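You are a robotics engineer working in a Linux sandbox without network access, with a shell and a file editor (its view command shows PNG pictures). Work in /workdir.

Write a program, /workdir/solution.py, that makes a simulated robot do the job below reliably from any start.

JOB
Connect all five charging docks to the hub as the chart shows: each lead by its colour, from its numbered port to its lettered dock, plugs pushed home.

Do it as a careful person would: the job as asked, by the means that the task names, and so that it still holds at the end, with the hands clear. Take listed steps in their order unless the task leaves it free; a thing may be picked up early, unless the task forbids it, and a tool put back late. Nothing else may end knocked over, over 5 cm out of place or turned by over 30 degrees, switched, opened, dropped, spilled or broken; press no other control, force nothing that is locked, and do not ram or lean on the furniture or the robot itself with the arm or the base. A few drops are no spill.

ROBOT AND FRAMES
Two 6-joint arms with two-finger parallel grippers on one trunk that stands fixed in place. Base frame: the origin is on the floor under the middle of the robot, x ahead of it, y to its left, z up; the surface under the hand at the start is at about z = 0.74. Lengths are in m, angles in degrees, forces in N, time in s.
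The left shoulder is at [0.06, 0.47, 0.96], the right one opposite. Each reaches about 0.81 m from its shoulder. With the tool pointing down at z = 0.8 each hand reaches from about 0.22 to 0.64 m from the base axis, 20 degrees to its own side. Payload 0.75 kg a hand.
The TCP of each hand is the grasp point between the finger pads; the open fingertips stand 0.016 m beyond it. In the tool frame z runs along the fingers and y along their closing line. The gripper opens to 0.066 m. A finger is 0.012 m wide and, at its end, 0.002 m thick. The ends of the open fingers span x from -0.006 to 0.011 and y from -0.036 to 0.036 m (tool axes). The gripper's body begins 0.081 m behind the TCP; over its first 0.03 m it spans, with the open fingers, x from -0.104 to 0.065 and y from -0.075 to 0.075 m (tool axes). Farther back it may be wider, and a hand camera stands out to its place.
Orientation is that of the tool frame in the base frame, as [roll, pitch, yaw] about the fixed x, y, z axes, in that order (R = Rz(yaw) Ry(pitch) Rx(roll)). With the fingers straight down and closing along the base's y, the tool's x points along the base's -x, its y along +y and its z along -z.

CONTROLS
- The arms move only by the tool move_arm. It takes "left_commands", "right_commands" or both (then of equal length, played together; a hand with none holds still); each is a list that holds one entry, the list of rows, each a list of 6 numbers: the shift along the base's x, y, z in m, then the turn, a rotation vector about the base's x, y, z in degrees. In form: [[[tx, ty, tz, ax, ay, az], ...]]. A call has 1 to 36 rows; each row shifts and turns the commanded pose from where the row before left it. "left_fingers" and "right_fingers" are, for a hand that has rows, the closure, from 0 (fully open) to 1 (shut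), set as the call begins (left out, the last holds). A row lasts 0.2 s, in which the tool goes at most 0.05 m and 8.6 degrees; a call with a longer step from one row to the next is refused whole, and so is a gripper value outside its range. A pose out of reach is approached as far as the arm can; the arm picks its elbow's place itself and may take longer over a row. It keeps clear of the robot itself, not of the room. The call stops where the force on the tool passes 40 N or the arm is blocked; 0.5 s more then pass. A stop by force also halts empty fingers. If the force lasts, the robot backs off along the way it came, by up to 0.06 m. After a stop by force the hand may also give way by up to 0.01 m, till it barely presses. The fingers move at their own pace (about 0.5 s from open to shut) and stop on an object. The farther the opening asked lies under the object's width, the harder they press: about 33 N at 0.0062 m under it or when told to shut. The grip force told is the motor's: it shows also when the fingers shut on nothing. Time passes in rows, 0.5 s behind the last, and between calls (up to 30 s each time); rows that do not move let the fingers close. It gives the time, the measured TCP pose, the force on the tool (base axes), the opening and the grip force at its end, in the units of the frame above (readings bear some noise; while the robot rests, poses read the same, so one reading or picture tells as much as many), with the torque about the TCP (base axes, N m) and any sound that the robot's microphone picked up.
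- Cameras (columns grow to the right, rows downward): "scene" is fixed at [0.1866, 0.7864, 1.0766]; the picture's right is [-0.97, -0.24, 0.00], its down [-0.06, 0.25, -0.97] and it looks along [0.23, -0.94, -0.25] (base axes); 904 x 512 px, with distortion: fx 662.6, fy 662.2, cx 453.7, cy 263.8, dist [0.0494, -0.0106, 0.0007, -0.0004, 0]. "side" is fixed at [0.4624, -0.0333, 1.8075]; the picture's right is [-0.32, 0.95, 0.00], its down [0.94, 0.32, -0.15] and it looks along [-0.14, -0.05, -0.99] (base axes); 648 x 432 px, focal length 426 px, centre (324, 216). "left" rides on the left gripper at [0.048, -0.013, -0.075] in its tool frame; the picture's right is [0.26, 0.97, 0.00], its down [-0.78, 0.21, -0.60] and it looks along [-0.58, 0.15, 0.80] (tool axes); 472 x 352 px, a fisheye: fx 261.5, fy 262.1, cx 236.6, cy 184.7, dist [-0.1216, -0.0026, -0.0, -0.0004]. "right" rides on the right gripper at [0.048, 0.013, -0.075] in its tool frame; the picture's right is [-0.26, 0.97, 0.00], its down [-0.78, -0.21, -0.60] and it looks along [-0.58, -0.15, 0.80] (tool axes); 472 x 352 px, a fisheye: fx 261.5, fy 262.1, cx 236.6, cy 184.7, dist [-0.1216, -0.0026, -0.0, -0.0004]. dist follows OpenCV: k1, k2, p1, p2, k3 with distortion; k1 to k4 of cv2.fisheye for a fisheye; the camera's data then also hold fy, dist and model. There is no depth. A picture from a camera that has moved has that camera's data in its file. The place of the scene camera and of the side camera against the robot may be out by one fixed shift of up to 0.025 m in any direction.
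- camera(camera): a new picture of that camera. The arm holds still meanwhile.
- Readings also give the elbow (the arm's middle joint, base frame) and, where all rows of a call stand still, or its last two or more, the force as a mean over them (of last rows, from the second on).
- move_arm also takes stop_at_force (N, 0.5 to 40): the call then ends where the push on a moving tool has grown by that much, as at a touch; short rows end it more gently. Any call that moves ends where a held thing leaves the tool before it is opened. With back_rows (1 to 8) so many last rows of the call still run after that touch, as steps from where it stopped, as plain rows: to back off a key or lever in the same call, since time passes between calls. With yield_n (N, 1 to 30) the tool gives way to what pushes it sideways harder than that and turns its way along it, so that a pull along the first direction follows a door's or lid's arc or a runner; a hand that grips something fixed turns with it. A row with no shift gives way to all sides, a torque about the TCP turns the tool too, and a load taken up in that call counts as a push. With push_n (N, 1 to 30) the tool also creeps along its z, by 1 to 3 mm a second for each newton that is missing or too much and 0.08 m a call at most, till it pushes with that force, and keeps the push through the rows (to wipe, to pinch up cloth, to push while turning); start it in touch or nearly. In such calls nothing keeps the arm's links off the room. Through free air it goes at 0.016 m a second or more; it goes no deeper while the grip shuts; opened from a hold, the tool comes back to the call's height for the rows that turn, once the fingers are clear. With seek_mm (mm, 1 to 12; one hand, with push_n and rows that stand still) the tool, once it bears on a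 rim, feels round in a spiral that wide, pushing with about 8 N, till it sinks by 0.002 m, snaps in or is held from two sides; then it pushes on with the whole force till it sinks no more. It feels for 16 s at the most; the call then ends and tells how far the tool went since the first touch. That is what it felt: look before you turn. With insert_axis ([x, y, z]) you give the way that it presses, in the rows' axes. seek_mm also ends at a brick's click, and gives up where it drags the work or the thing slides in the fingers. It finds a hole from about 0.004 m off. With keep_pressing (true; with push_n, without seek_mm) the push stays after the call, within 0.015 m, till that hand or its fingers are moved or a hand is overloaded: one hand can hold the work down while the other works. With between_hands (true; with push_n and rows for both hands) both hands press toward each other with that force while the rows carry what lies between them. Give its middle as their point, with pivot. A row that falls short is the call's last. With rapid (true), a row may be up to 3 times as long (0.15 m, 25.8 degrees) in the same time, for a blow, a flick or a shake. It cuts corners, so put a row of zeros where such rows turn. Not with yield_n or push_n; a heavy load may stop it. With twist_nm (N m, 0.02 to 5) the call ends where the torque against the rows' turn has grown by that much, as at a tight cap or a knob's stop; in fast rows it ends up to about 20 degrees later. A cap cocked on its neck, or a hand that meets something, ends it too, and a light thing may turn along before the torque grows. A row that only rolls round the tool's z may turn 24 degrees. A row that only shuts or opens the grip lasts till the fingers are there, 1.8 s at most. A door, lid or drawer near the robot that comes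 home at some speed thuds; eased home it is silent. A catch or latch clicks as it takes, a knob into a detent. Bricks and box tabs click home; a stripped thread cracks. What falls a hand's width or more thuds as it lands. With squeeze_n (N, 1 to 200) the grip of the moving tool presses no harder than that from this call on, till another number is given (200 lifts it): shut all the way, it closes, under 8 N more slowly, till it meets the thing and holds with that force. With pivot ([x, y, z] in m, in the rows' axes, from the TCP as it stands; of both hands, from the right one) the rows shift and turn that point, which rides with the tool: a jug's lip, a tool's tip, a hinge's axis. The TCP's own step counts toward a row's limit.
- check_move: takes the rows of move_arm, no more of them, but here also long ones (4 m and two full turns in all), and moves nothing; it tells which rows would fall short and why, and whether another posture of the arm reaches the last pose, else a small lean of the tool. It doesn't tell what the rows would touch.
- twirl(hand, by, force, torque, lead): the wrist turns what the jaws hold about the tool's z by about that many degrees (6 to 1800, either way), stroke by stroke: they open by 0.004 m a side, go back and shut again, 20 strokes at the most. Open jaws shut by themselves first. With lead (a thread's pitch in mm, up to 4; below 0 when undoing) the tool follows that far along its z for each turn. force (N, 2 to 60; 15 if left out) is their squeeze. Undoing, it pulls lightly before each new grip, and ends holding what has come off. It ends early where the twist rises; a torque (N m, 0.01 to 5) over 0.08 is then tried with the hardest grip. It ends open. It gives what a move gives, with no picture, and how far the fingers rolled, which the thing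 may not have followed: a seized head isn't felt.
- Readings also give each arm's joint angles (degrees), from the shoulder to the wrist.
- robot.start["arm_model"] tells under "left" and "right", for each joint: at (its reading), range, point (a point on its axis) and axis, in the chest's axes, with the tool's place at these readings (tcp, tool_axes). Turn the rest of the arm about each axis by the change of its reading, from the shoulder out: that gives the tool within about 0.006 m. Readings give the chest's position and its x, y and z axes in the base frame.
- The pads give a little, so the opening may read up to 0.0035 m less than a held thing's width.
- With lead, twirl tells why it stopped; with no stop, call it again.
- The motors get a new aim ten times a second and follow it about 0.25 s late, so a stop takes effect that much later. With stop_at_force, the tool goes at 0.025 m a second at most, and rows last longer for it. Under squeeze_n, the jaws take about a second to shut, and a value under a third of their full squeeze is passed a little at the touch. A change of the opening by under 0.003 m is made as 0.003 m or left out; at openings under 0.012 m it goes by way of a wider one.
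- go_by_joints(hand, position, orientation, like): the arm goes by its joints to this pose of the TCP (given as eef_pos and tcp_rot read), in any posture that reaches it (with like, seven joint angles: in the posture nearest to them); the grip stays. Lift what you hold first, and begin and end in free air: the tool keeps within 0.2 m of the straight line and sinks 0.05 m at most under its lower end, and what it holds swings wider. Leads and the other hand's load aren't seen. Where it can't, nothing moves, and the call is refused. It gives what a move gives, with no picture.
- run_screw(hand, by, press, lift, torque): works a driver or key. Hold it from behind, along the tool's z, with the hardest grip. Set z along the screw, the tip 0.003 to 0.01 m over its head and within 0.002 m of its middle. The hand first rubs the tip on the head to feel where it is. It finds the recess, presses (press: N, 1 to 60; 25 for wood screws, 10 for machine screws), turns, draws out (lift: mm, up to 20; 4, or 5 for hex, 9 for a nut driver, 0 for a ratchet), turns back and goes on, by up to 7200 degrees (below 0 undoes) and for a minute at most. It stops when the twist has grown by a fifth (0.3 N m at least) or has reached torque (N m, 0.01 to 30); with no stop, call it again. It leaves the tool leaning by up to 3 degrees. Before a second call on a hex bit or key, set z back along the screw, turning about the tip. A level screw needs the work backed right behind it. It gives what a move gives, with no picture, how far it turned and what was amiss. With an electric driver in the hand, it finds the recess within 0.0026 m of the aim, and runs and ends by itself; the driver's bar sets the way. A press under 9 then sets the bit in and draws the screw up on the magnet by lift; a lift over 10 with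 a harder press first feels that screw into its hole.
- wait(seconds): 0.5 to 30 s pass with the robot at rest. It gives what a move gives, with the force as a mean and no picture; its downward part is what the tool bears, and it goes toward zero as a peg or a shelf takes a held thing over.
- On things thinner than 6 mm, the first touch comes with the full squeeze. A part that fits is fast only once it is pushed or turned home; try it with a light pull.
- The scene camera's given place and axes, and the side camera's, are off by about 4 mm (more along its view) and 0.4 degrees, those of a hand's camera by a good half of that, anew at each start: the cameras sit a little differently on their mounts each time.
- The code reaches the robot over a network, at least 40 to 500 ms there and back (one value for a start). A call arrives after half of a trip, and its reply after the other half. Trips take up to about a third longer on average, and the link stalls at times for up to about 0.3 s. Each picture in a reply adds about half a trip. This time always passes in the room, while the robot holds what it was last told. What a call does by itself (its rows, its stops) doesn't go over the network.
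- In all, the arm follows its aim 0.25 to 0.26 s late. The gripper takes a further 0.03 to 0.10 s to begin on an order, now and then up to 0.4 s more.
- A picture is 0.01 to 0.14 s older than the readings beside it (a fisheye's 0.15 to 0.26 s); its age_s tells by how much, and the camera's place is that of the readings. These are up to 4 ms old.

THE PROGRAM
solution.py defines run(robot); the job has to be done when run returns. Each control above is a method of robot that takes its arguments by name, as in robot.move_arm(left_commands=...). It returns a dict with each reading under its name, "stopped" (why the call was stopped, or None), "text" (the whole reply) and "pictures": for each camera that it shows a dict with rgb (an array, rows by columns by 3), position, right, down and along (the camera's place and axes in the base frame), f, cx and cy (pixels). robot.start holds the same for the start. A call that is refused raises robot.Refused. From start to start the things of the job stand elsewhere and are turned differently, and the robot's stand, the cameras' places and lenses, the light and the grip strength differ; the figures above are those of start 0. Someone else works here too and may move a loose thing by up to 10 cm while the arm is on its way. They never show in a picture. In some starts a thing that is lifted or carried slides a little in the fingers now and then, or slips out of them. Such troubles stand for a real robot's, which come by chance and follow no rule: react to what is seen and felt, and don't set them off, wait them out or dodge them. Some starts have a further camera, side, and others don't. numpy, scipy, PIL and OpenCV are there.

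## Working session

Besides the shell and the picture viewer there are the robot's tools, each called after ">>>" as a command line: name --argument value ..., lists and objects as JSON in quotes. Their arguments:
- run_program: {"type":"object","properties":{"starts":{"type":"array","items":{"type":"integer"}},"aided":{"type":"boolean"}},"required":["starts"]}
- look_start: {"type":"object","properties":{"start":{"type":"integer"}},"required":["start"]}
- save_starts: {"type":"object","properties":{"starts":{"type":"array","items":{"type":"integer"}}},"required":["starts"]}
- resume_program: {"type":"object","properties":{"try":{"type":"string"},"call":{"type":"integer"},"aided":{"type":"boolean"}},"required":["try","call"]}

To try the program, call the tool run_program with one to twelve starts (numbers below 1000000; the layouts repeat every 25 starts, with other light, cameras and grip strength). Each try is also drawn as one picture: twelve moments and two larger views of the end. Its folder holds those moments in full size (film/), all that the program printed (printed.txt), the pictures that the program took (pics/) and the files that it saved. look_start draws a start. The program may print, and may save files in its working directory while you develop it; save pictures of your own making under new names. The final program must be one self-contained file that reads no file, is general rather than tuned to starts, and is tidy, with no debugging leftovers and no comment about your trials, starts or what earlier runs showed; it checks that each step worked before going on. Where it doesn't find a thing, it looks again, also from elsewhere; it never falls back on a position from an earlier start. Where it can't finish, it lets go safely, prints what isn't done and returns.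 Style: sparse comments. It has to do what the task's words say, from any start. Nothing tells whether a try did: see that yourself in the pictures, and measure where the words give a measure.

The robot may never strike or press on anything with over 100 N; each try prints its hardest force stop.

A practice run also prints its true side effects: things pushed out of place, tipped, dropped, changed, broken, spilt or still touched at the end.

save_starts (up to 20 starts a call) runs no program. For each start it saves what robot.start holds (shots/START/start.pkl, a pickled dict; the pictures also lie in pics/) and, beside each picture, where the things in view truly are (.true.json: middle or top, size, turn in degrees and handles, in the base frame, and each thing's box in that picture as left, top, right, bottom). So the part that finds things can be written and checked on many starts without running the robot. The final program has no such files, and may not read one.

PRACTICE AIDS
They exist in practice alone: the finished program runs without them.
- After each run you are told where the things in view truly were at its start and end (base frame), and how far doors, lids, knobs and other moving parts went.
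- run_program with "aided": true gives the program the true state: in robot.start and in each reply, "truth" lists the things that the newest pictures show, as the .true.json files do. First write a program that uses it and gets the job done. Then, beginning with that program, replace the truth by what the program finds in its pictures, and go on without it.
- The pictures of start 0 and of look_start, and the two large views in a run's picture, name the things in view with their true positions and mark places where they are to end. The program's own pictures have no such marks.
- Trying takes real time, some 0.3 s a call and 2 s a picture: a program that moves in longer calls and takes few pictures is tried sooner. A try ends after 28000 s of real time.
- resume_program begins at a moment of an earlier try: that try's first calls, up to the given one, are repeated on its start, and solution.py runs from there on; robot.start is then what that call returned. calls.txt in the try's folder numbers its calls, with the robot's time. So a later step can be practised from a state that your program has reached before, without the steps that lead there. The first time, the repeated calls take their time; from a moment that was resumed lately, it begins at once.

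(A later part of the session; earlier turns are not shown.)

View /workdir/v/b.png

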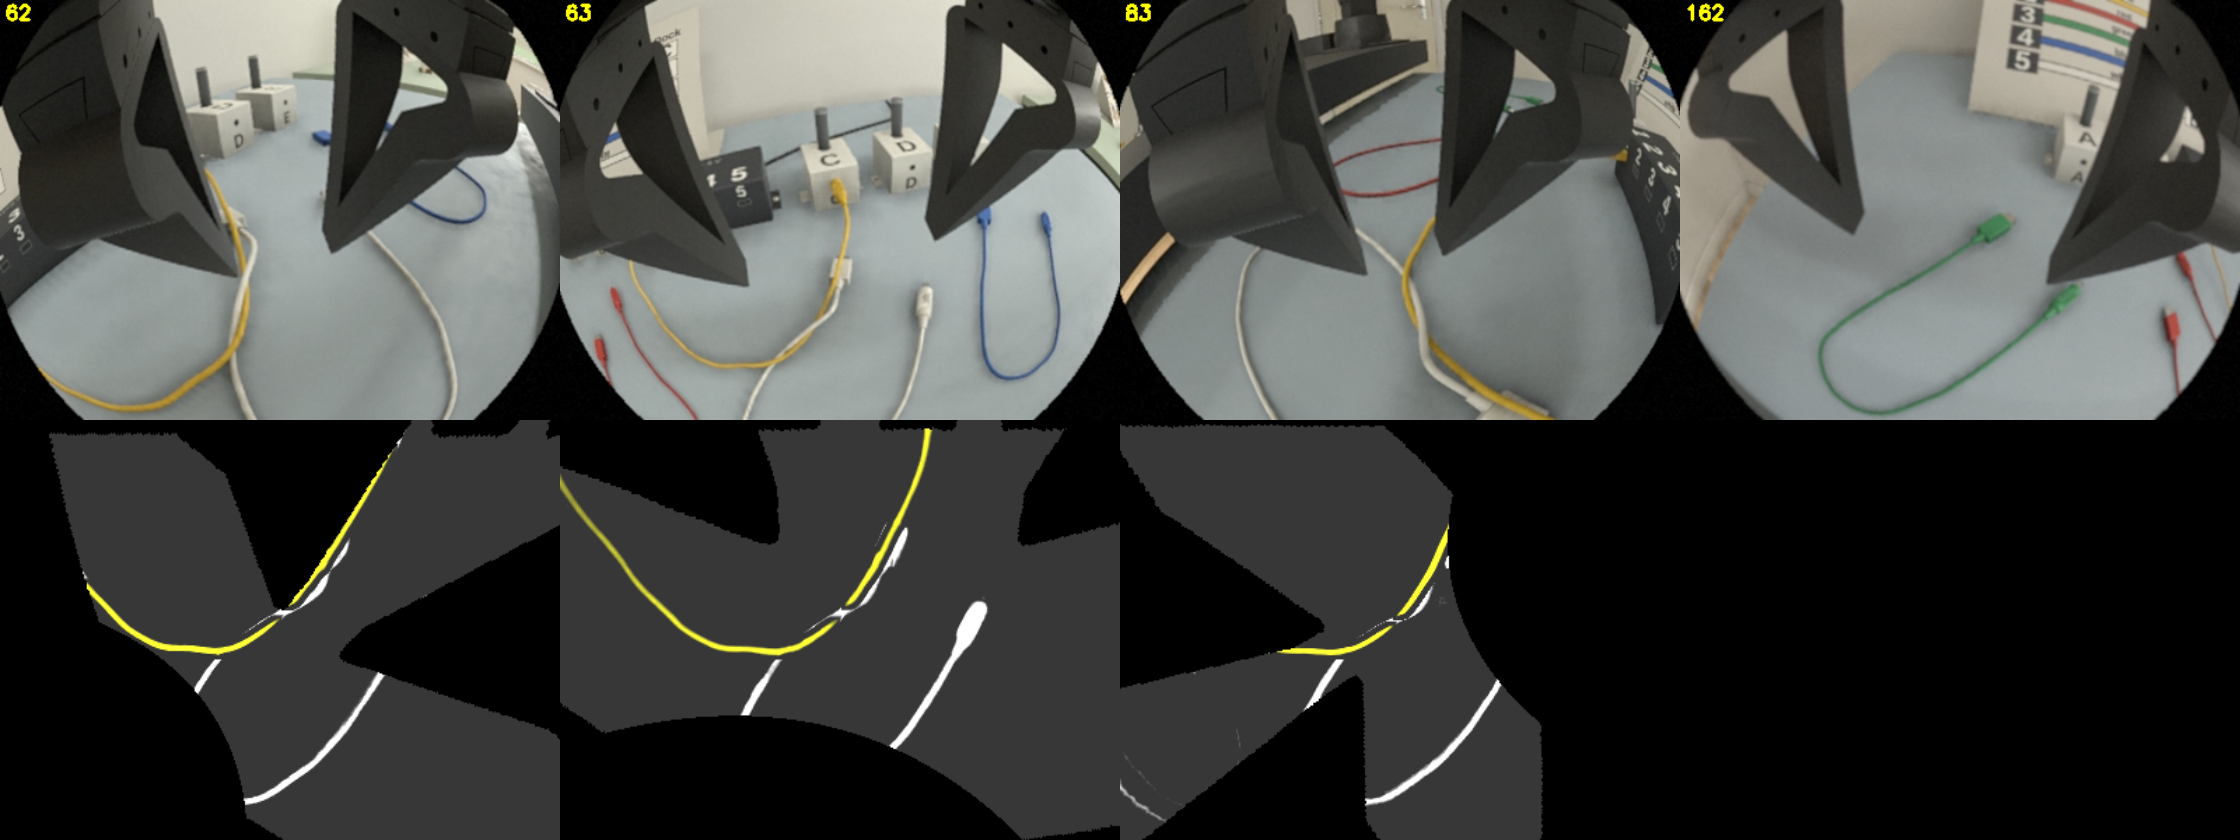

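```bash
cd /workdir; wc -l src/*; cat src/j_job.py
```

```text
   154 src/a_base.py
   160 src/b_arm.py
   174 src/c_view.py
   245 src/d_bench.py
   235 src/e_plugs.py
    91 src/f_read.py
   274 src/g_place.py
   361 src/h_hand.py
   295 src/i_order.py
   223 src/j_job.py
  2212 total


# ---------------------------------------------------------------- the job

class Job(Workplace):
    def __init__(self, robot):
        super().__init__(robot)
        self.upper, self.known_inserters, self.known_takers = {}, {}, {}

    def errands(self, plug):
        return [Errand(self, arm, plug, pitch) for pitch in PITCHES for arm in self.arms]

    def inserters(self, plug):
        if plug not in self.known_inserters:
            self.known_inserters[plug] = [errand for errand in self.errands(plug) if errand.ease_in() > 0.1]
        return self.known_inserters[plug]

    def takers(self, plug):
        """The errands that can take a plug up as it lies: by its body if possible, or else by its cable."""
        def able(errands):
            for errand in errands:
                errand.ease = errand.ease_at(plug.seen.pose)
            return [errand for errand in errands if errand.ease > 0.1]

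        if plug.seen and plug not in self.known_takers:
            direct = able(self.errands(plug))
            tugs = (able([Tug(self, arm, plug, pitch, length, skew) for pitch in PITCHES for arm in self.arms])
                    for length, skew in Tug.GRIPS if self.snags(plug, self.trail(plug, plug.seen.pose, length)) < 15)
            self.known_takers[plug] = direct if direct and not plug.covered else next(filter(None, tugs), direct)
        return self.known_takers.get(plug, [])

    def scan_from(self, x, y, z, pitch):
        arm = max(self.arms, key=lambda arm: arm.sign * y + 0.02 * (arm not in self.parked))
        pose = tool_pose((x, y, z), 0, pitch)
        return self.scan(arm, pose, Arm.OPEN) if self.leeway(arm, pose) > -0.1 else None

    def search(self, plug, looks):
        """Looks for a plug, first near where it was."""
        ys, near = self.bench.places()[:, 1], self.pose_of(plug)[:2, 3]
        stations = [(np.hypot(x + ahead - near[0], y - near[1]), x, y, z, (pitch + 10 * (abs(y) < 0.2)) * DEG)
                    for x, z, pitch, ahead in ((0.33, 0.9, 5, 0.05), (0.26, 0.88, 5, 0.05), (0.4, 0.87, 5, 0.05), (0.23, 0.87, -30, -0.03))
                    for y in np.arange(ys.min() - 0.15 + 0.03 * (plug.failures % 3), ys.max() + 0.2, 0.09)]
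        for _, *station in sorted(stations)[:looks]:
            if not (plug.seen and plug.seen.score > 0.66):
                self.scan_from(*station)

    def trace(self, plug):
        """Takes a plug that does not show to lie where its cable runs under the robot's rail."""
        cable = Plan.GRID[self.cables[plug.colour] > 0.5][:, :2]
        if len(cable) > 200 and cable[:, 0].min() < Chain.RAIL[0] + 0.02:
            end = cable[cable[:, 0].argmin()]
            way = unit(end - cable[np.linalg.norm(cable - end, axis=1) < 0.05].mean(0))
            plug.last, plug.covered = plug.shape.lying(*(end + 0.01 * way), np.arctan2(way[1], way[0])), True
            plug.seen = Sighting(plug.colour, plug.last, 0.5, 1, 1 if plug.kind == "flat" else -1)

    def crossings(self, planner, first, second):
        """Looks where two leads cross; gives for each place the lead on top, the place nearest to the plugs first."""
        near = np.array([behind(self.pose_of(end), back) for lead, other in ((first, second), (second, first))
                         for end in lead for back in np.arange(0, 0.19, 0.02)
                         if outside(hull(planner.area(other[0])), behind(self.pose_of(end), back)) < 0.012])
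        evidence = {}
        for x, aside in ((0.25, 0), (0.27, 0.045), (0.24, -0.045)) if len(near) > 4 else ():
            plan = self.scan_from(x, near[:, 1].mean() + aside, 0.86, 5 * DEG)
            for place, value in plan.crossings(first[0].colour, second[0].colour) if plan else ():
                if np.linalg.norm(near - place, axis=1).min() < 0.04:
                    place = next((known for known in evidence if np.linalg.norm(place - known) < 0.02), tuple(place))
                    evidence[place] = evidence.get(place, 0) + value
        if len(near) > 4: note("crossing", first[0].colour, second[0].colour, [(round(p[0] * 100), round(p[1] * 100), round(float(v), 2)) for p, v in evidence.items()])  # dev
        least = np.clip(0.5 * max(map(abs, evidence.values()), default=0), 0.1, 0.6)
        places = sorted(evidence, key=lambda place: sum(self.nearest(lead, place)[0] for lead in (first, second)))
        return [(place, first if evidence[place] > 0 else second) for place in places if abs(evidence[place]) > least]

    def nearest(self, lead, place):
        """The distance of a lead's nearer plug from a place, and that plug."""
        return min(((np.linalg.norm(self.pose_of(end)[:2, 3] - place), end) for end in lead), key=itemgetter(0))

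    def sort_out(self, planner, first, second):
        """Finds which of two leads lies on top; where they are hooked together, lifts one off the first crossing."""
        for _ in range(4):
            crossings = self.crossings(planner, first, second)
            if not crossings:
                return
            (front, top), (rear, under) = crossings[0], next((c for c in crossings if c[1] != crossings[0][1]), crossings[0])
            self.upper[frozenset((first[0].colour, second[0].colour))] = under[0].colour
            self.known_takers = {}
            move = under != top and planner.unhook(self.nearest(top, front)[1], self.nearest(under, front)[1], rear)
            if not move:
                return
            try:
                self.handle(planner, move.errand, move.spot)
            except Trouble as trouble:
                print(trouble)
            overhead()  # dev

    def handle(self, planner, errand, spot):
        """Carries a plug to its socket, or to the pose spot on the table."""
        plug = errand.plug
        note(plug, plug.label, errand.arm.side + "tug" * isinstance(errand, Tug), round(errand.pitch / DEG), "from", plug.seen.place * 1000, round(heading(plug.seen.pose) / DEG), "via", None if spot is None else (spot[:2, 3] * 1000, round(heading(spot) / DEG)))  # dev
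        try:
            errand.take()
            planner.note_lift(plug)
            self.cables[plug.colour][:], self.sharpness[:] = 0, 2.2
            for other in self.plugs:
                other.covered = False
            if spot is None:
                errand.insert()
            else:
                plug.tried.append(spot[1, 3])
                errand.lay(spot)
        except Trouble as trouble:
            plug.mishaps[errand.arm, errand.pitch] += trouble.WEIGHT
            if not isinstance(trouble, Moved):
                self.recover(errand)
            raise
        if not plug.partner.home and any(other.seen and planner.lies_under(other, plug) for other in self.plugs):
            x, y = self.pose_of(plug.partner)[:2, 3]
            self.scan_from(np.clip(x - 0.04, 0.27, 0.36), y, 0.88, 5 * DEG)

    def recover(self, errand):
        """Lays a plug that is still in the hand back where it was, or else lifts the empty hand clear."""
        arm, plug, tool = errand.arm, errand.plug, self.bench.true(errand.arm)
        if errand.grasp is not None and errand.origin is not None and errand.holds():
            self.move(arm, shifted(tool, min(0, self.bench.front() - 0.05 - tool[0, 3]) * X), step=0.012, free=False)
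            return errand.lay(errand.origin)
        if errand.origin is not None and not plug.home:
            plug.last = errand.shape.lying(*tool[:2, 3], facing(tool))
            plug.home = np.linalg.norm(tool[:3, 3] - self.socket(plug)) < 0.06
        plug.doubted = plug.home
        errand.let_go(Errand.TIGHT_MARGIN)
        self.scan(arm)

    def verify(self, plug):
        """Looks closely whether a plug is home, and presses it in if it stands out."""
        errand = easiest(self.errands(plug), Errand.ease_in)
        tool, colouring = grasp_pose(plug.shape, self.seated(plug), errand.pitch), 0
        for back, aside in ((0.02, 0), (0.035, 0.025), (0.01, -0.02)):
            view = self.scan(errand.arm, shifted(backed(tool, back, 0.05), aside * errand.arm.sign * Y), 0.04).view
            gap, colouring = self.gap(view, plug), colouring + self.colouring(view, plug) / 3
            if gap is not None and gap < 2.2 * MM:
                break
        plug.doubted = False
        if gap is None and (colouring < 0.5 or plug.colour == "white"):
            plug.home, plug.last = False, self.seated(plug, -0.04)
            raise Trouble(f"{plug} has come out")
        if gap is not None and gap > 2.2 * MM:
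            plug.failures += 1
            try:
                errand.push_home(gap)
            except Trouble:
                self.recover(errand)
                raise

    def step(self, planner, plug):
        """Makes the next move toward connecting a plug."""
        for other in self.plugs:
            if not other.home and not other.seen and (other is plug or other.failures < 2):
                self.search(other, 50 if other is plug else 5)
                other.failures += not other.seen
        if not plug.seen:
            self.trace(plug)
        self.known_takers = {}
        move = planner.next_move()
        if not move:
            plug.seen, plug.tried = None, []
            raise Trouble(f"{plug} cannot be taken up")
        self.handle(planner, move.errand, move.spot)
        overhead()  # dev

    def work_through(self, planner):
        """Goes on till every plug is home or given up; tells whether any had to be moved."""
        moved = False
        for _ in range(80):
            popped = any("pop" in arm.heard for arm in self.arms)
            for arm in self.arms:
                arm.heard.clear()
            for plug in self.plugs:
                plug.doubted = plug.home and (plug.doubted or popped)
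            doubted = [plug for plug in self.plugs if plug.doubted and not plug.given_up]
            plug = min(doubted, key=lambda plug: self.socket(plug)[1]) if doubted else planner.next_plug()
            if overtime(): return False  # dev
            if plug is None:
                break
            try:
                if doubted:
                    self.verify(plug)
                else:
                    moved = True
                    self.step(planner, plug)
            except Trouble as trouble:
                print(trouble)
                plug.failures += trouble.WEIGHT
        return moved

    def connect(self):
        """Connects the leads, then looks over all plugs again till nothing is left to put right."""
        for plug in self.plugs:
            self.search(plug, 6)
        planner = Planner(self)
        for first, second in itertools.combinations(planner.leads, 2):
            self.sort_out(planner, first, second)
        self.work_through(planner)
        for _ in range(3):
            for plug in self.plugs:
                plug.doubted, plug.failures = plug.home, min(plug.failures, Plug.PATIENCE / 2)
            if not self.work_through(planner):
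                return


def run(robot):
    job = Job(robot)
    try:
        job.survey()
        job.connect()
    except Trouble as trouble:
        print(trouble)
    for arm in job.arms:
        try:
            job.park(arm)
        except Trouble as trouble:
            print(trouble)
    for plug in job.plugs:
        if not plug.home or plug.doubted:
            print(f"not done: {plug} is not home")
```

```bash
cd /workdir; cat src/g_place.py
```

```text
# ---------------------------------------------------------------- what is where

class Plug:
    PATIENCE = 8

    def __init__(self, colour, kind):
        self.colour, self.kind, self.shape = colour, kind, SHAPES[kind]
        self.partner = self.part = self.offset = self.label = self.seen = self.last = None
        self.home = self.doubted = self.covered = self.handled = False
        self.failures, self.asides, self.tugs, self.tried, self.mishaps = 0, 0, 0, [], Counter()

    @property
    def given_up(self):
        return self.failures >= self.PATIENCE

    def __str__(self):
        return f"the {self.colour} lead's {self.kind} plug"


def hull_points(corners, count):
    """Points along all lines between the corners."""
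    shares = np.linspace(0, 1, count)[:, None]
    return np.concatenate([a + shares * (b - a) for k, a in enumerate(corners) for b in corners[:k]])


class Workplace:
    """Keeps track of the hub, the docks, the plugs and the cables, and moves the arms between them."""
    CRUISE = 0.825
    BODY = np.mgrid[-104:66:13, -75:76:12.5, -81:-112:-30].reshape(3, -1).T * MM

    def __init__(self, robot):
        self.arms = [Arm(robot, side) for side in ("left", "right")]
        self.bench = Bench(self.arms)
        self.plugs = [Plug(colour, kind) for colour in TINTS for kind in SHAPES]
        for index, plug in enumerate(self.plugs):
            plug.partner = self.plugs[index ^ 1]
        self.cables = {colour: np.zeros(Plan.GRID.shape[:2], np.float32) for colour in TINTS}
        self.sharpness = np.full(Plan.GRID.shape[:2], 2.2, np.float32)
        self.neutral, self.unseen, self.parked = {}, set(self.arms), set()

    def socket(self, plug):
        return self.bench.places()[plug.part] + plug.offset

    def seated(self, plug, depth=None):
        """The plug's pose when it is home, or with its tip that deep in its socket."""
        return frame(self.socket(plug) + (plug.shape.travel if depth is None else depth) * X - plug.shape.tip)

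    def pose_of(self, plug):
        """Where a plug is, or else where it most likely is."""
        if plug.home:
            return self.seated(plug)
        known = [pose for pose in (plug.last, plug.partner.last) if pose is not None]
        return known[0] if known else self.seated(plug, -0.1)

    def standing(self):
        return self.bench.bodies() + [transform(self.seated(plug), body) for plug in self.plugs if plug.home
                                      for body in plug.shape.bodies]

    def clearance(self, tool, width, plugs=True):
        """The hand's distance from the hub, the docks, the plugs in them and the chart behind."""
        points = np.concatenate([transform(tool, self.BODY)] + [hull_points(side, 8) for side in fingers(tool, width)[:2]])
        bodies = self.standing() if plugs else self.bench.bodies()
        outside = [np.maximum(np.maximum(body.min(0) - points, points - body.max(0)), 0) for body in bodies]
        return min(np.linalg.norm(outside, axis=2).min(), self.bench.front() + 0.11 - points[:, 0].max())

    def leeway(self, arm, *poses):
        """How easily the arm truly takes these poses, up to 1; below 0 it cannot."""
        if max(arm.chain.stretch(pose) for pose in poses) > Chain.REACH + 0.03:
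            return -1
        return min([arm.chain.leeway(self.bench.reading_for(arm, pose), arm.rest) for pose in poses] + [1])

    def move(self, arm, *poses, **options):
        self.parked.discard(arm)
        arm.move(*[self.bench.reading_for(arm, pose) for pose in poses], **options)

    def creep(self, arm, pose, rows=2, free=True):
        arm.creep(self.bench.reading_for(arm, pose), rows, free)

    def travel(self, arm, pose, opening=None):
        """Goes to a pose over everything that lies on the table, with the other arm out of the way."""
        for other in self.arms:
            if other is not arm and other not in self.parked:
                self.park(other)
        self.fly(arm, pose, opening)

    def fly(self, arm, pose, opening=None):
        now, way = self.bench.true(arm), []
        change = twist(now, pose)
        if np.linalg.norm(change[:2]) > 0.03 or np.linalg.norm(change[3:]) > 15 * DEG:
            way = [shifted(end, (min(0, self.bench.front() - 0.06 - end[0, 3]) if self.bench.parts else 0, 0,
                                 max(0, self.CRUISE - end[2, 3]))) for end in (now, pose)]
            if arm.flipped:
                self.move(arm, way[0], shifted(way[0], 0.08 * Z), free=False)
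                arm.unflip()
            way[1:1] = arm.chain.stages(*way, arm.rest)
            way = [end for end in way if min(np.linalg.norm(twist(end, other)[:3]) for other in (now, pose)) > 3 * MM]
        self.move(arm, *way, pose, opening=opening, still=1)

    def park(self, arm):
        self.fly(arm, tool_pose((0.33, 0.38 * arm.sign, 0.98), 0, 5 * DEG), Arm.OPEN)
        self.parked.add(arm)

    def look(self, arm, held=None):
        """A picture that corrects the hand's pose; held is what hides part of it, in the tool's frame."""
        view = arm.view()
        self.bench.advance(view)
        free = view.free
        if held:
            view.free = free * ~view.cover([transform(self.bench.true(arm), body) for body in held], 3)
        if not self.bench.parts:
            self.bench.find_hub(view)
        else:
            self.bench.track(view, tries=4000 if arm in self.unseen else 1000)
        if view.tracked:
            self.unseen.discard(arm)
        view.free = free
        keep(self, view)  # dev
        return view

    def chart_table(self, view):
        """Notes the cables and the loose plugs that a view shows, and gives its plan."""
        plan = Plan(view, self.bench.front(), self.standing())
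        if plan.neutral is not None:
            self.neutral[view.arm] = plan.neutral
        clear = plan.valid & (plan.detail > self.sharpness)
        self.sharpness[clear] = np.minimum(plan.detail[clear], 3.2)
        for colour, layer in plan.colours.items():
            self.cables[colour][clear] = layer[clear]
            self.note_plugs(plan, colour)
        return plan

    def note_plugs(self, plan, colour):
        loose = [plug for plug in self.plugs if plug.colour == colour and not plug.home]
        fresh = [new for new in (plan.plugs(colour) if loose else []) if not self.in_socket(new, plan.view)]
        trust = {new: new.trust for new in fresh}
        for old in [plug.seen for plug in loose if plug.seen]:
            same = next((new for new in fresh if np.linalg.norm(new.place - old.place) < 0.02), None)
            if same:
                same.flatness = old.flatness = same.flatness + 0.7 * old.flatness
            if plan.overlooks(old):
                continue
            if not same:
                trust[old] = old.trust * (0.55 if any(new.kind == old.kind for new in fresh) else 0.97)
            elif same.trust < 0.7 * old.trust:
                trust.pop(same, None)
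                trust[old] = old.trust
        sightings = sorted(trust, key=trust.get, reverse=True)[:len(loose)]

        def mismatch(plugs):
            """Ends are told apart by their looks, and where they look alike by where they were laid."""
            pairs = list(zip(plugs, sightings))
            unlike = [abs(sighting.flatness) for plug, sighting in pairs if plug.kind != sighting.kind]
            strayed = [np.linalg.norm(plug.last[:3, 3] - sighting.place) for plug, sighting in pairs if plug.handled]
            return len(unlike), sum(strayed), sum(unlike)

        for plug in loose:
            plug.seen = None
        for plug, sighting in zip(min(itertools.permutations(loose, len(sightings)), key=mismatch), sightings):
            plug.seen, plug.last = sighting, sighting.pose

    def in_socket(self, sighting, view):
        """Whether what seems to lie on the table is a plug that is home."""
        sight = unit(sighting.place - view.eye)
        return any(np.linalg.norm(np.cross(self.seated(plug)[:3, 3] - view.eye, sight)) < 0.02
                   for plug in self.plugs if plug.home and plug.colour == sighting.colour)

    def scan(self, arm, pose=None, opening=None):
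        if pose is not None:
            self.travel(arm, pose, opening)
        plan = self.chart_table(self.look(arm))
        for plug in self.plugs:
            if plug.home and plan.view.tracked and self.colouring(plan.view, plug) < 0.25:
                plug.doubted = True
        return plan

    def colouring(self, view, plug):
        """How much of its colour shows where a plug is when home; 1 if that place is not in plain sight."""
        top = transform(self.seated(plug), np.mgrid[-12:9:2, -3:4:3, 3:4].reshape(3, -1).T * MM)
        if np.linalg.norm(top[0] - view.eye) > 0.2 or not view.shows(top).all():
            return 1
        return likeness(sample(view.rgb, view.project(top)), self.neutral[view.arm], plug.colour).mean()

    def gap(self, view, plug):
        """How far a plug stands out from being home; None if it does not show at its socket."""
        spread = [3 * MM, 0.7 * MM, 0.5 * MM, 1 * DEG, 1.5 * DEG, 1.5 * DEG]
        fits = [fit_plug(view, self.neutral[view.arm], plug.colour, plug.kind, shifted(self.seated(plug), -out * MM * X),
                         spread, reaches=(4, 3, 2, 2)) for out in (0, 3.5, 7)]
        pose, share = max(fits, key=itemgetter(1))
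        note("  gap", plug.colour, plug.kind, f"share {share:.2f} colour {self.colouring(view, plug):.2f}", (pose - self.seated(plug))[:3, 3] * 1000)  # dev
        mark(view, plug, pose)  # dev
        return self.seated(plug)[0, 3] - pose[0, 3] if share > 0.35 else None

    def clutter(self, colour, lying, half=20):
        """Square millimetres of a lead on a lying plug or where the fingers come down beside it."""
        points = transform(lying, np.mgrid[-12:13, -half:half + 1, :1].reshape(3, -1).T * MM)
        return float(sample(self.cables[colour], Plan.cells(points)).sum())

    def cover(self, plug, lying):
        """Square millimetres of cable that lie on a plug, or that its own lead has where the fingers come down."""
        cells = np.mgrid[-13:17, -19:20, :1].reshape(3, -1).T * MM
        beside, cells = np.abs(cells[:, 1]) - plug.shape.width / 2, Plan.cells(transform(lying, cells))
        return sum(sample(layer, cells[beside > 5 * MM if colour == plug.colour else beside < -2.5 * MM]).sum()
                   for colour, layer in self.cables.items())

    def snags(self, plug, pose):
        """Square millimetres of other leads between the fingers when they come down on a plug's cable."""
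        cells = Plan.cells(transform(pose, np.mgrid[-8:9, -10:11, :1].reshape(3, -1).T * MM))
        return sum(sample(layer, cells).sum() for colour, layer in self.cables.items() if colour != plug.colour)

    def trail(self, plug, lying, length):
        """The pose of a plug's cable at this length from the plug's middle."""
        pose, ahead = lying @ frame(-0.023 * X), np.mgrid[-13:-3:2, -1:2, :1].reshape(3, -1).T * MM
        count = max(1, round((length - 0.023) / 0.005))
        for _ in range(count):
            bends = [pose @ frame(turn=rot(bend * DEG * Z)) for bend in (0, -6, 6, -12, 12)]
            pose = max(bends, key=lambda bend: sample(self.cables[plug.colour], Plan.cells(transform(bend, ahead))).sum())
            pose = pose @ frame((0.023 - length) / count * X)
        return pose

    def survey(self):
        """Finds the hub and the docks, reads their labels and the chart, and gives each plug its socket."""
        for arm in self.arms:
            self.park(arm)
            arm.mount = fit_mount(arm.picture(), arm.nominal)
        views, chart = [], None
        for ahead, aside, rise in ((0, 0, 0), (0.03, 0.06, -0.03), (-0.02, -0.05, 0.02), (0.05, 0.12, -0.05)):
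            for arm in self.arms:
                for x, y, z, pitch in ((0.33, 0.06, 0.93, 35), (0.38, 0.05, 0.95, 70), (0.31, 0.05, 0.93, 20),
                                       (0.33, 0.22, 0.93, 25), (0.33, 0.38, 0.93, 20)):
                    if pitch > 60 and (chart or not self.bench.parts):
                        continue
                    self.travel(arm, tool_pose((x + ahead, (y + aside) * arm.sign, z + rise), 0, pitch * DEG))
                    view = self.look(arm)
                    if pitch > 60:
                        chart = read_chart(view, self.bench.front() + 0.135)
                    elif view.tracked:
                        self.bench.find_docks(view)
                        views.append(view)
                    if pitch < 60 and arm not in self.unseen:
                        self.chart_table(view)
            sockets = self.name_sockets(views)
            if chart and sockets:
                for plug in self.plugs:
                    plug.label = chart[plug.colour][plug.kind == Dock.KIND]
                    plug.part, plug.offset = sockets[plug.label]
                return
        raise Trouble("the hub, the docks and the chart could not all be made out")

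    def name_sockets(self, views):
        """For each label its part and the socket's place on that; None while that is in doubt.

        A dock whose label fits no letter is forgotten, so that it is looked for anew.
        """
        scores, sockets = {}, {}
        for index, (part, place) in enumerate(zip(self.bench.parts, self.bench.places())):
            for number, socket in enumerate(part.SOCKETS):
                seen = [label for view in views for label in label_scores(view, part, place + socket)]
                weights = [rows * max(fit.max(), 0.01) ** 3 for fit, rows in seen]
                scores[index, number] = np.average([fit for fit, _ in seen], 0, weights) if seen else np.zeros(len(part.LABELS))
        note("labels", np.array([np.sort(s)[-2:] * 100 for s in scores.values()]).round().ravel())  # dev
        wrong = [index for (index, _), fit in scores.items() if self.bench.parts[index] is Dock and fit.max() < 0.62]
        for index in wrong[::-1]:
            self.bench.drop(index)
        if wrong or len(self.bench.parts) <= len(Dock.LABELS):
            return None
        for part in (Hub, Dock):
            keys = [key for key in scores if self.bench.parts[key[0]] is part]
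            names = assignment(np.array([scores[key] for key in keys]))
            if names is None:
                return None
            sockets.update({part.LABELS[name]: (index, part.SOCKETS[number]) for (index, number), name in zip(keys, names)})
        return sockets
```

```bash
cd /workdir; cat src/h_hand.py
```

```text
# ---------------------------------------------------------------- handling one plug

PAD = np.array([3.5, 0, 10]) * MM
PITCHES = np.radians([22, 28, 34, 15, 40, 8, 0, 46]).tolist()


def grasp_pose(shape, lying, pitch):
    """The tool's pose with the pads on the middle of a lying plug and the fingertips on the table."""
    pad, corner = transform(tool_pose((0, 0, 0), 0, pitch), [PAD, TIP_NEAR * MM])
    return lying @ tool_pose((-pad[0], 0, -corner[2] - shape.lift), 0, pitch)


def backed(tool, back, up):
    yaw = facing(tool)
    return shifted(tool, (-back * np.cos(yaw), -back * np.sin(yaw), up))


def easiest(errands, ease):
    """The errand that is easiest both to take up and by the given measure; None if none can be done."""
    rated = [(min(errand.ease, ease(errand)), errand) for errand in errands]
    rated = [(min(value, 0.45) - errand.drawback, errand) for value, errand in rated if value > 0.1]
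    return max(rated, key=itemgetter(0))[1] if rated else None


class Errand:
    """One arm takes one plug from the table, and plugs it in or lays it down elsewhere."""
    HOVER, MOST_ROLL = (0.025, 0.06), 40 * DEG
    MARGIN, TIGHT_MARGIN, ON_EDGE = 15 * MM, 9 * MM, 8.8 * MM

    def __init__(self, work, arm, plug, pitch):
        self.work, self.arm, self.plug, self.pitch = work, arm, plug, pitch
        self.bench, self.shape = work.bench, plug.shape
        self.origin = self.taken = self.grasp = None
        self.ease, self.propped = 1, False

    @property
    def drawback(self):
        """Counts against an unusual pitch, and against a way that has failed before."""
        return 1.3 * abs(self.pitch - PITCHES[0]) + 0.3 * self.plug.mishaps[self.arm, self.pitch]

    def tool_on(self, lying):
        return grasp_pose(self.shape, lying, self.pitch)

    def ease_at(self, lying, berth=2.5 * MM):
        """The arm's leeway for taking the plug up there; -1 if the hand has no room."""
        tool = self.tool_on(lying)
        leeway = self.work.leeway(self.arm, tool, backed(tool, *self.HOVER))
        poses = [backed(tool, back, up) for back, up in ((0, 0), (0, 0.02), self.HOVER) if leeway > -0.3]
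        return leeway if all(self.work.clearance(pose, self.shape.width + self.TIGHT_MARGIN) > berth for pose in poses) else -1

    def ease_in(self):
        deep, home, back = (self.tool_on(self.work.seated(self.plug, depth)) for depth in (0.012, None, -0.03))
        return self.work.leeway(self.arm, deep, back) + 0.1 if self.work.clearance(home, self.shape.width, False) > 3 * MM else -1

    def clutter(self, lying):
        return sum(self.work.clutter(colour, lying) for colour in TINTS if colour != self.plug.colour)

    def opening(self, lying):
        partner = self.plug.partner.seen
        cramped = (self.clutter(lying) > 10 or partner and np.linalg.norm(partner.place - lying[:3, 3]) < 0.04
                   or self.work.clearance(self.tool_on(lying), self.shape.width + self.MARGIN) < 3 * MM)
        return self.shape.width + (self.TIGHT_MARGIN if cramped else self.MARGIN)

    def hover(self, lying, back, up):
        """Looks at the lying plug from above the fingers' place on it."""
        if self.ease_at(lying, 0.5 * MM) < -0.2:
            raise Moved(f"{self.plug} has to be taken another way")
        place = self.plug.seen.place
        plan = self.work.scan(self.arm, backed(self.tool_on(lying), back, up), self.opening(lying))
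        if plan.neutral is None or not self.plug.seen or np.linalg.norm(self.plug.seen.place - place) > 0.025:
            raise Moved(f"{self.plug} is not where it was")
        return plan

    def locate(self, lying, back, up):
        """The plug's exact pose, as it shows from close above."""
        before, plan, seen = self.plug.seen, self.hover(lying, back, up), self.plug.seen
        fits = [fit_plug(plan.view, plan.neutral, self.plug.colour, self.plug.kind,
                         self.shape.lying(*seen.place[:2], heading(seen.pose), roll * DEG),
                         [3 * MM, 3 * MM, 1.5 * MM, (2 + abs(roll) / 3) * DEG, 2 * DEG, 6 * DEG])
                for roll in ((0, -25, 25) if self.plug.kind == "flat" else (0,))]
        pose, share = max(fits, key=lambda fit: fit[1] + (0.25 if self.plug.colour == "white" else 0.1) * (fit is fits[0]))
        roll = 0 if pose is fits[0][0] or abs(pose[2, 1]) > np.sin(self.MOST_ROLL) else np.arcsin(pose[2, 1])
        self.propped = share > 0.4 and pose[2, 3] - seen.place[2] > 4 * MM
        note("  locate", seen.kind, f"score {seen.score:.2f} det {seen.detail:.1f} share {share:.2f} clutter {self.clutter(pose):.0f}", pose[:3, 3] * 1000, heading(pose) / DEG, "roll", roll / DEG, "moved", (pose[:3, 3] - before.place) * 1000)  # dev
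        mark(plan.view, self.plug, pose)  # dev
        if seen is before and share < 0.5:
            self.plug.seen = None
            raise Moved(f"{self.plug} does not show from close by")
        return self.shape.lying(*pose[:2, 3], heading(pose), roll) if share > 0.4 else seen.pose

    def take(self):
        lying = self.locate(self.locate(self.plug.seen.pose, *self.HOVER), 0, 0.018)
        note("  cover", f"{self.work.cover(self.plug, lying):.0f}")  # dev
        if self.work.cover(self.plug, lying) > 18 and not self.plug.covered and self.plug.tugs < 4:
            self.plug.covered = True
            raise Moved(f"a cable lies across {self.plug}")
        tool = self.tool_on(lying)
        tool = shifted(tool, abs(tool[2, 1]) * (self.arm.width - 0.8 * self.shape.width) / 2 * Z)
        self.come_down(tool)
        try:
            self.close_on(lying)
        except Trouble:
            if abs(self.arm.width - self.ON_EDGE) < 0.6 * MM:
                self.topple(lying)
            raise
        self.origin, self.plug.seen, self.plug.handled = self.bare_spot(lying) if self.propped else lying, None, True
        self.work.move(self.arm, backed(tool, 0.004, 0.012), backed(tool, 0.02, 0.045), step=0.02, still=1)
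        self.inspect()

    def bare_spot(self, lying):
        """The nearest pose that is clear of the other leads."""
        shifts = sorted(np.mgrid[-60:1:20, -60:61:20, :1].reshape(3, -1).T * MM, key=np.linalg.norm)[1:]
        spots = (shifted(lying, shift) for shift in shifts)
        return next((spot for spot in spots if self.clutter(spot) < 10 and self.ease_at(spot) > 0.1), lying)

    def come_down(self, tool):
        """Sets the fingertips lightly on the table, once more if they slide off their place."""
        for again in (False, True):
            if again:
                self.work.move(self.arm, shifted(tool, 18 * MM * Z), step=0.012, still=1)
            self.work.move(self.arm, shifted(tool, 7 * MM * Z), step=0.008)
            self.work.creep(self.arm, shifted(tool, -1.5 * MM * Z), 3, free=False)
            note("  down", twist(tool, self.bench.true(self.arm))[:3] * 1000, self.arm.force)  # dev
            if self.bench.true(self.arm)[2, 3] - tool[2, 3] > 4.5 * MM:
                raise Trouble(f"the fingers have come down on something beside {self.plug}")
            if self.arm.force[2] > 9:
                self.arm.relieve(self.arm.force * (1 - 5 / self.arm.force[2]))
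                note("  eased", twist(tool, self.bench.true(self.arm))[:3] * 1000, self.arm.force)  # dev
            if np.linalg.norm(twist(tool, self.bench.true(self.arm))[:3]) < 5 * MM:
                return

    def topple(self, lying):
        """Rolls a flat plug that stands on edge onto its face, by turns to the one side and the other."""
        tool, middle = self.bench.true(self.arm), self.shape.lying(*lying[:2, 3], heading(lying))
        for roll in np.array([1, -1]) * (-1) ** int(self.plug.failures) * 45 * DEG:
            rolled = middle @ frame(turn=rot(roll * X)) @ inverse(middle) @ tool
            rolled = shifted(rolled, max(0.01, TABLE + 0.008 - transform(rolled, self.work.BODY)[:, 2].min()) * Z)
            away = rolled @ frame(-0.035 * Z)
            if self.work.leeway(self.arm, rolled, away) > 0 and self.work.clearance(rolled, 0.024) > 4 * MM:
                self.work.move(self.arm, shifted(tool, (rolled - tool)[2, 3] * Z + 0.008 * Z), rolled, step=0.015, free=False)
                self.arm.grip(0.024)
                return self.work.move(self.arm, away, shifted(tool, 0.04 * Z), step=0.02, free=False)

    def close_on(self, lying):
        tool, ahead = self.bench.true(self.arm), lying[:3, 0]
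        ideal = grasp_pose(self.shape, np.eye(4), np.arcsin(tool[:3, 2] @ ahead))
        along = (lying[:3, 3] - tool[:3, 3]) @ ahead + ideal[0, 3]
        self.taken = self.grasp = inverse(ideal) @ frame(along * X)
        self.arm.grip(0)
        if not self.holds():
            self.grasp = None
            raise Trouble(f"the grip on {self.plug} is not right ({self.arm.width / MM:.1f} mm)")

    def holds(self):
        return abs(self.arm.width - (self.shape.width - 1.2 * MM)) < 1.4 * MM

    def inspect(self):
        """Finds by a picture how the plug sits between the fingers."""
        if not self.holds():
            raise Trouble(f"{self.plug} has slipped from the fingers")
        view = self.work.look(self.arm, [transform(self.grasp, body) for body in self.shape.bodies + [self.shape.stub]])
        tool = self.bench.true(self.arm)
        view.free[view.cover([transform(tool @ self.grasp, self.shape.rear)], 4)] = 1

        def fit(start, spread, reaches):
            return fit_plug(view, self.work.neutral[self.arm], self.plug.colour, self.plug.kind, tool @ self.taken,
                            np.multiply(spread, [MM] * 3 + [DEG] * 3), tool @ start, reaches)

        pose, share = fit(self.grasp, (1.5, 0.3, 0.4, 1, 1.2, 1), (5, 3, 2, 2))
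        if share < 0.6:
            starts = [self.grasp @ frame((x * MM, 0, z * MM)) for x in (-4, 0, 4) for z in (-3, 0, 3)]
            fits = [fit(start, (4, 0.4, 3, 1, 8, 1.5), (7, 5, 3, 2, 2)) for start in starts]
            slid, better = max(((slid, better - self.unlikely(inverse(tool) @ slid)) for slid, better in fits), key=itemgetter(1))
            note("  wide", f"{share:.2f} {better:.2f}", twist(np.eye(4), inverse(tool @ self.taken) @ slid) / ([MM] * 3 + [DEG] * 3))  # dev
            if better > share + 0.15:
                pose, share, self.taken = slid, better, inverse(tool) @ slid
        note("  inspect", f"share {share:.2f}", twist(np.eye(4), inverse(tool @ self.taken) @ pose) / ([MM] * 3 + [DEG] * 3), f"w {self.arm.width * 1000:.1f}")  # dev
        mark(view, self.plug, pose)  # dev
        if share < 0.25:
            raise Trouble(f"{self.plug} does not show between the fingers")
        self.grasp = inverse(tool) @ pose

    def unlikely(self, grasp):
        """White hardly stands out from a dock, so a fit that has such a plug tipped or risen counts for less."""
        change = inverse(self.grasp) @ grasp
        return (self.plug.colour == "white") * (abs(change[2, 0]) / (25 * DEG) + max(0, change[2, 3]) / (30 * MM))

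    def tool_for(self, pose):
        """The tool's pose that gives the held plug this place and direction."""
        tool = pose @ inverse(self.grasp)
        if self.plug.kind == "round":
            tool = pose @ frame(turn=rot(-np.arcsin(tool[2, 1]) * X)) @ inverse(self.grasp)
        return tool

    def tip(self, q=None):
        """Where the held plug's tip is from the mouth of its socket."""
        tool = self.bench.tool(self.arm, self.arm.q if q is None else q)[0]
        return transform(tool @ self.grasp, self.shape.tip) - self.work.socket(self.plug)

    def at(self, depth, aside):
        return self.tool_for(shifted(self.work.seated(self.plug, depth), aside * (0, 1, 1)))

    def approach(self, depth, aside):
        """A pose on the way in, which slants so that the shoulder keeps turning."""
        return self.at(depth, aside + 0.2 * (depth + 2 * MM) * self.arm.sign * Y)

    def next_aim(self, touches):
        """The likeliest place of the socket, given where the tip has met the housing and where it has jammed on the sill."""
        grid = np.mgrid[:1, -6:6.1:0.25, -6:6.1:0.25].reshape(3, -1).T * MM
        belief = (1 + ((grid[:, 1:] / (1.0 * MM, 1.2 * MM)) ** 2).sum(1) / 4) ** -3
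        for q, entered in touches:
            near = ramp(np.linalg.norm((grid - self.tip(q) - entered * MM * Z)[:, 1:] / (1.2, 1), axis=1), 1.4 * MM, 0.6 * MM)
            belief *= 0.1 + near if entered else 1.07 - near
        return grid[blur(belief.reshape(49, 49), 3).argmax()]

    def push_in(self, aside, entered=False):
        """Presses ahead, lightly at first and firmly once the tip has entered; tells whether it has.

        The hand tends to rise under the push, which would tip the plug between the fingers, so it also bears down.
        """
        tips = []
        self.arm.heard.discard("snap")
        for push in (4, 12, 17, 21, 24, 27, 30, 32):
            tip = self.tip()
            level = tips[min(1, len(tips) - 1)] if tips else tip
            down = self.shape.rise * (push - 4) + 2.5 * np.clip((tip - level)[2] / MM, -2, 2)
            line = (0, tip[1], level[2]) if entered else aside
            pose, ahead = (self.bench.reading_for(self.arm, self.at(tip[0] + on, np.array(line))) for on in (0, 5 * MM))
            self.arm.press(pose, push * unit(ahead[:3, 3] - pose[:3, 3]) - down * Z)
            note("    push", push, self.tip() * 1000, self.arm.force, "SNAP" * ("snap" in self.arm.heard), (self.arm.stopped or "")[:60])  # dev
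            tips.append(self.tip())
            advance = tips[-1][0] - tips[0][0]
            entered = entered or advance > 0.8 * MM or (push > 4 and tips[-1][0] > 3 * MM)
            if "snap" in self.arm.heard or self.arm.stopped or not self.holds() or tips[-1][0] > self.shape.travel + 6 * MM:
                break
            if not entered and (push > 12 or push == 12 and advance < 0.3 * MM):
                break
        return entered

    def insert(self):
        if self.propped:
            raise Trouble(f"{self.plug} lay on a cable and needs a better grip")
        touches, aside, jams = [], np.zeros(3), 0
        stretched = ramp(self.arm.chain.stretch(self.at(0, aside)), 0.53, 0.56)
        lead = np.array([0, 1.1 * stretched * self.arm.sign, 1]) * MM
        for _ in range(8):
            if self.work.leeway(self.arm, self.at(0, aside)) < -0.3:
                raise Trouble(f"{self.plug} sits askew between the fingers")
            if not touches:
                self.work.travel(self.arm, self.approach(-0.028, 3 * MM * Z))
                self.inspect()
            self.work.move(self.arm, self.approach(-0.012, aside + lead), step=0.008, still=1)
            self.inspect()
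            aside = self.next_aim(touches)
            for depth in (-8, -4):
                self.work.creep(self.arm, self.approach(depth * MM, aside + lead))
            note("   aim", aside * 1000, "tip", self.tip() * 1000, "lead", lead * 1000, stretched)  # dev
            if np.linalg.norm((self.tip() - aside)[1:]) > 8 * MM:
                raise Trouble(f"something holds {self.plug} back")
            self.work.creep(self.arm, self.approach(2 * MM, aside + lead), 3, free=False)
            note("   touch", self.tip() * 1000)  # dev
            touch, miss = self.arm.q, (self.tip() - aside) * (0, 1, 1)
            entered = self.push_in(aside + lead / 2)
            here = self.tip()
            if "snap" in self.arm.heard or not self.holds():
                return self.finish()
            touches.append((touch, entered))
            jams += entered
            lead = np.clip(lead - 0.35 * np.clip(miss, -2 * MM, 2 * MM), -2.5 * MM, 2.5 * MM)
            aside = self.next_aim(touches)
            self.work.move(self.arm, self.at(-0.004, here), self.approach(-0.022, aside), step=0.012, free=False)
            if jams > 2 or entered and abs(here[2] - self.tip(touch)[2]) > 3 * MM:
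                break
        raise Trouble(f"{self.plug} does not go into its socket")

    def finish(self):
        """Eases off, lets go and looks whether the plug has stayed home."""
        self.work.creep(self.arm, self.bench.true(self.arm), free=False)
        note("   home", self.tip() * 1000, self.arm.force)  # dev
        self.plug.home = True
        self.let_go(self.TIGHT_MARGIN)
        gap = self.work.gap(self.work.scan(self.arm).view, self.plug)
        self.plug.doubted = gap is None or gap > 2.2 * MM

    def push_home(self, gap):
        """Takes hold of a plug that stands out of its socket and presses it in."""
        standing = shifted(self.work.seated(self.plug), -gap * X)
        tool = self.tool_on(standing)
        self.work.move(self.arm, backed(tool, 0.004, 0.016), opening=self.shape.width + self.TIGHT_MARGIN)
        self.work.move(self.arm, backed(tool, 0.002, 0.005), step=0.008)
        self.work.creep(self.arm, tool, free=False)
        self.close_on(standing)
        self.push_in(self.tip(), entered=True)
        self.finish()

    def let_go(self, margin):
        self.arm.grip(self.shape.width + margin)
        self.grasp, tool = None, self.bench.true(self.arm)
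        self.work.move(self.arm, backed(tool, 0.004, 0.016), backed(tool, 0.02, 0.05), step=0.015, still=1, free=False)

    def lay(self, lying):
        tool = self.tool_on(lying)
        self.work.travel(self.arm, shifted(tool, 0.03 * Z))
        self.work.look(self.arm, [transform(self.grasp, body) for body in self.shape.bodies + [self.shape.stub]])
        if not self.holds():
            raise Trouble(f"{self.plug} has slipped from the fingers")
        lowest = min(transform(tool, TIP_NEAR * MM)[2], transform(tool @ self.grasp, self.shape.grip)[:, 2].min())
        self.work.move(self.arm, shifted(tool, (TABLE + 0.5 * MM - lowest) * Z), step=0.012, free=False)
        self.let_go(self.MARGIN)
        self.plug.last = lying
        self.work.scan(self.arm)


class Tug(Errand):
    """An errand that takes a plug by its cable, where the fingers cannot get at the plug itself, and draws it out."""
    GRIPS = [(0.027, 0), (0.04, 0), (0.04, -25), (0.04, 25), (0.06, 0), (0.04, 180), (0.085, 0), (0.06, 180), (0.085, 180),
             (0.11, 0), (0.11, 180), (0.14, 0), (0.14, 180)]

    def __init__(self, work, arm, plug, pitch, length, skew):
        super().__init__(work, arm, plug, pitch)
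        self.length, self.skew = length, skew * DEG
        self.follow(plug.seen.pose)

    def follow(self, lying):
        """Finds the place on the cable that the fingers are to take."""
        self.hold = inverse(lying) @ self.work.trail(self.plug, lying, self.length) @ frame(turn=rot(self.skew * Z))

    def tool_on(self, lying):
        return super().tool_on(self.shape.lying(*(lying @ self.hold)[:2, 3], heading(lying @ self.hold)))

    def ease_in(self):
        return -1

    def opening(self, lying):
        return Arm.OPEN if self.work.clearance(backed(self.tool_on(lying), *self.HOVER), Arm.OPEN) > 8 * MM else 0.035

    def holds(self):
        return 1 * MM < self.arm.width < 9 * MM

    def take(self):
        self.hover(self.plug.seen.pose, *self.HOVER)
        lying = self.plug.seen.pose
        self.follow(lying)
        if self.ease_at(lying, 0.5 * MM) < -0.2 or self.work.snags(self.plug, lying @ self.hold) > 60:
            raise Moved(f"{self.plug} has to be taken another way")
        tool = self.tool_on(lying)
        self.plug.tugs += 1
        self.work.move(self.arm, backed(tool, 0, 0.018), opening=17 * MM)
        self.come_down(tool)
        self.arm.grip(0)
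        note("  tug", self.length, self.skew / DEG, f"w {self.arm.width * 1000:.1f}")  # dev
        self.plug.seen = None
        if not self.holds():
            raise Trouble(f"the grip on the cable of {self.plug} is not right")
        self.grasp, self.origin, self.plug.handled = inverse(tool) @ lying, lying, True
        for pull in np.array([0.04, 0.02, 0]) * np.sign(np.cos(self.skew)):
            way = [backed(tool, share * pull, up) for share, up in ((0.1, 0.004), (1, 0.006), (1.1, 0.04))]
            if not pull or self.work.leeway(self.arm, *way) > 0 and self.work.clearance(way[1], 0) > 3 * MM:
                return self.work.move(self.arm, *way, step=0.012)
```

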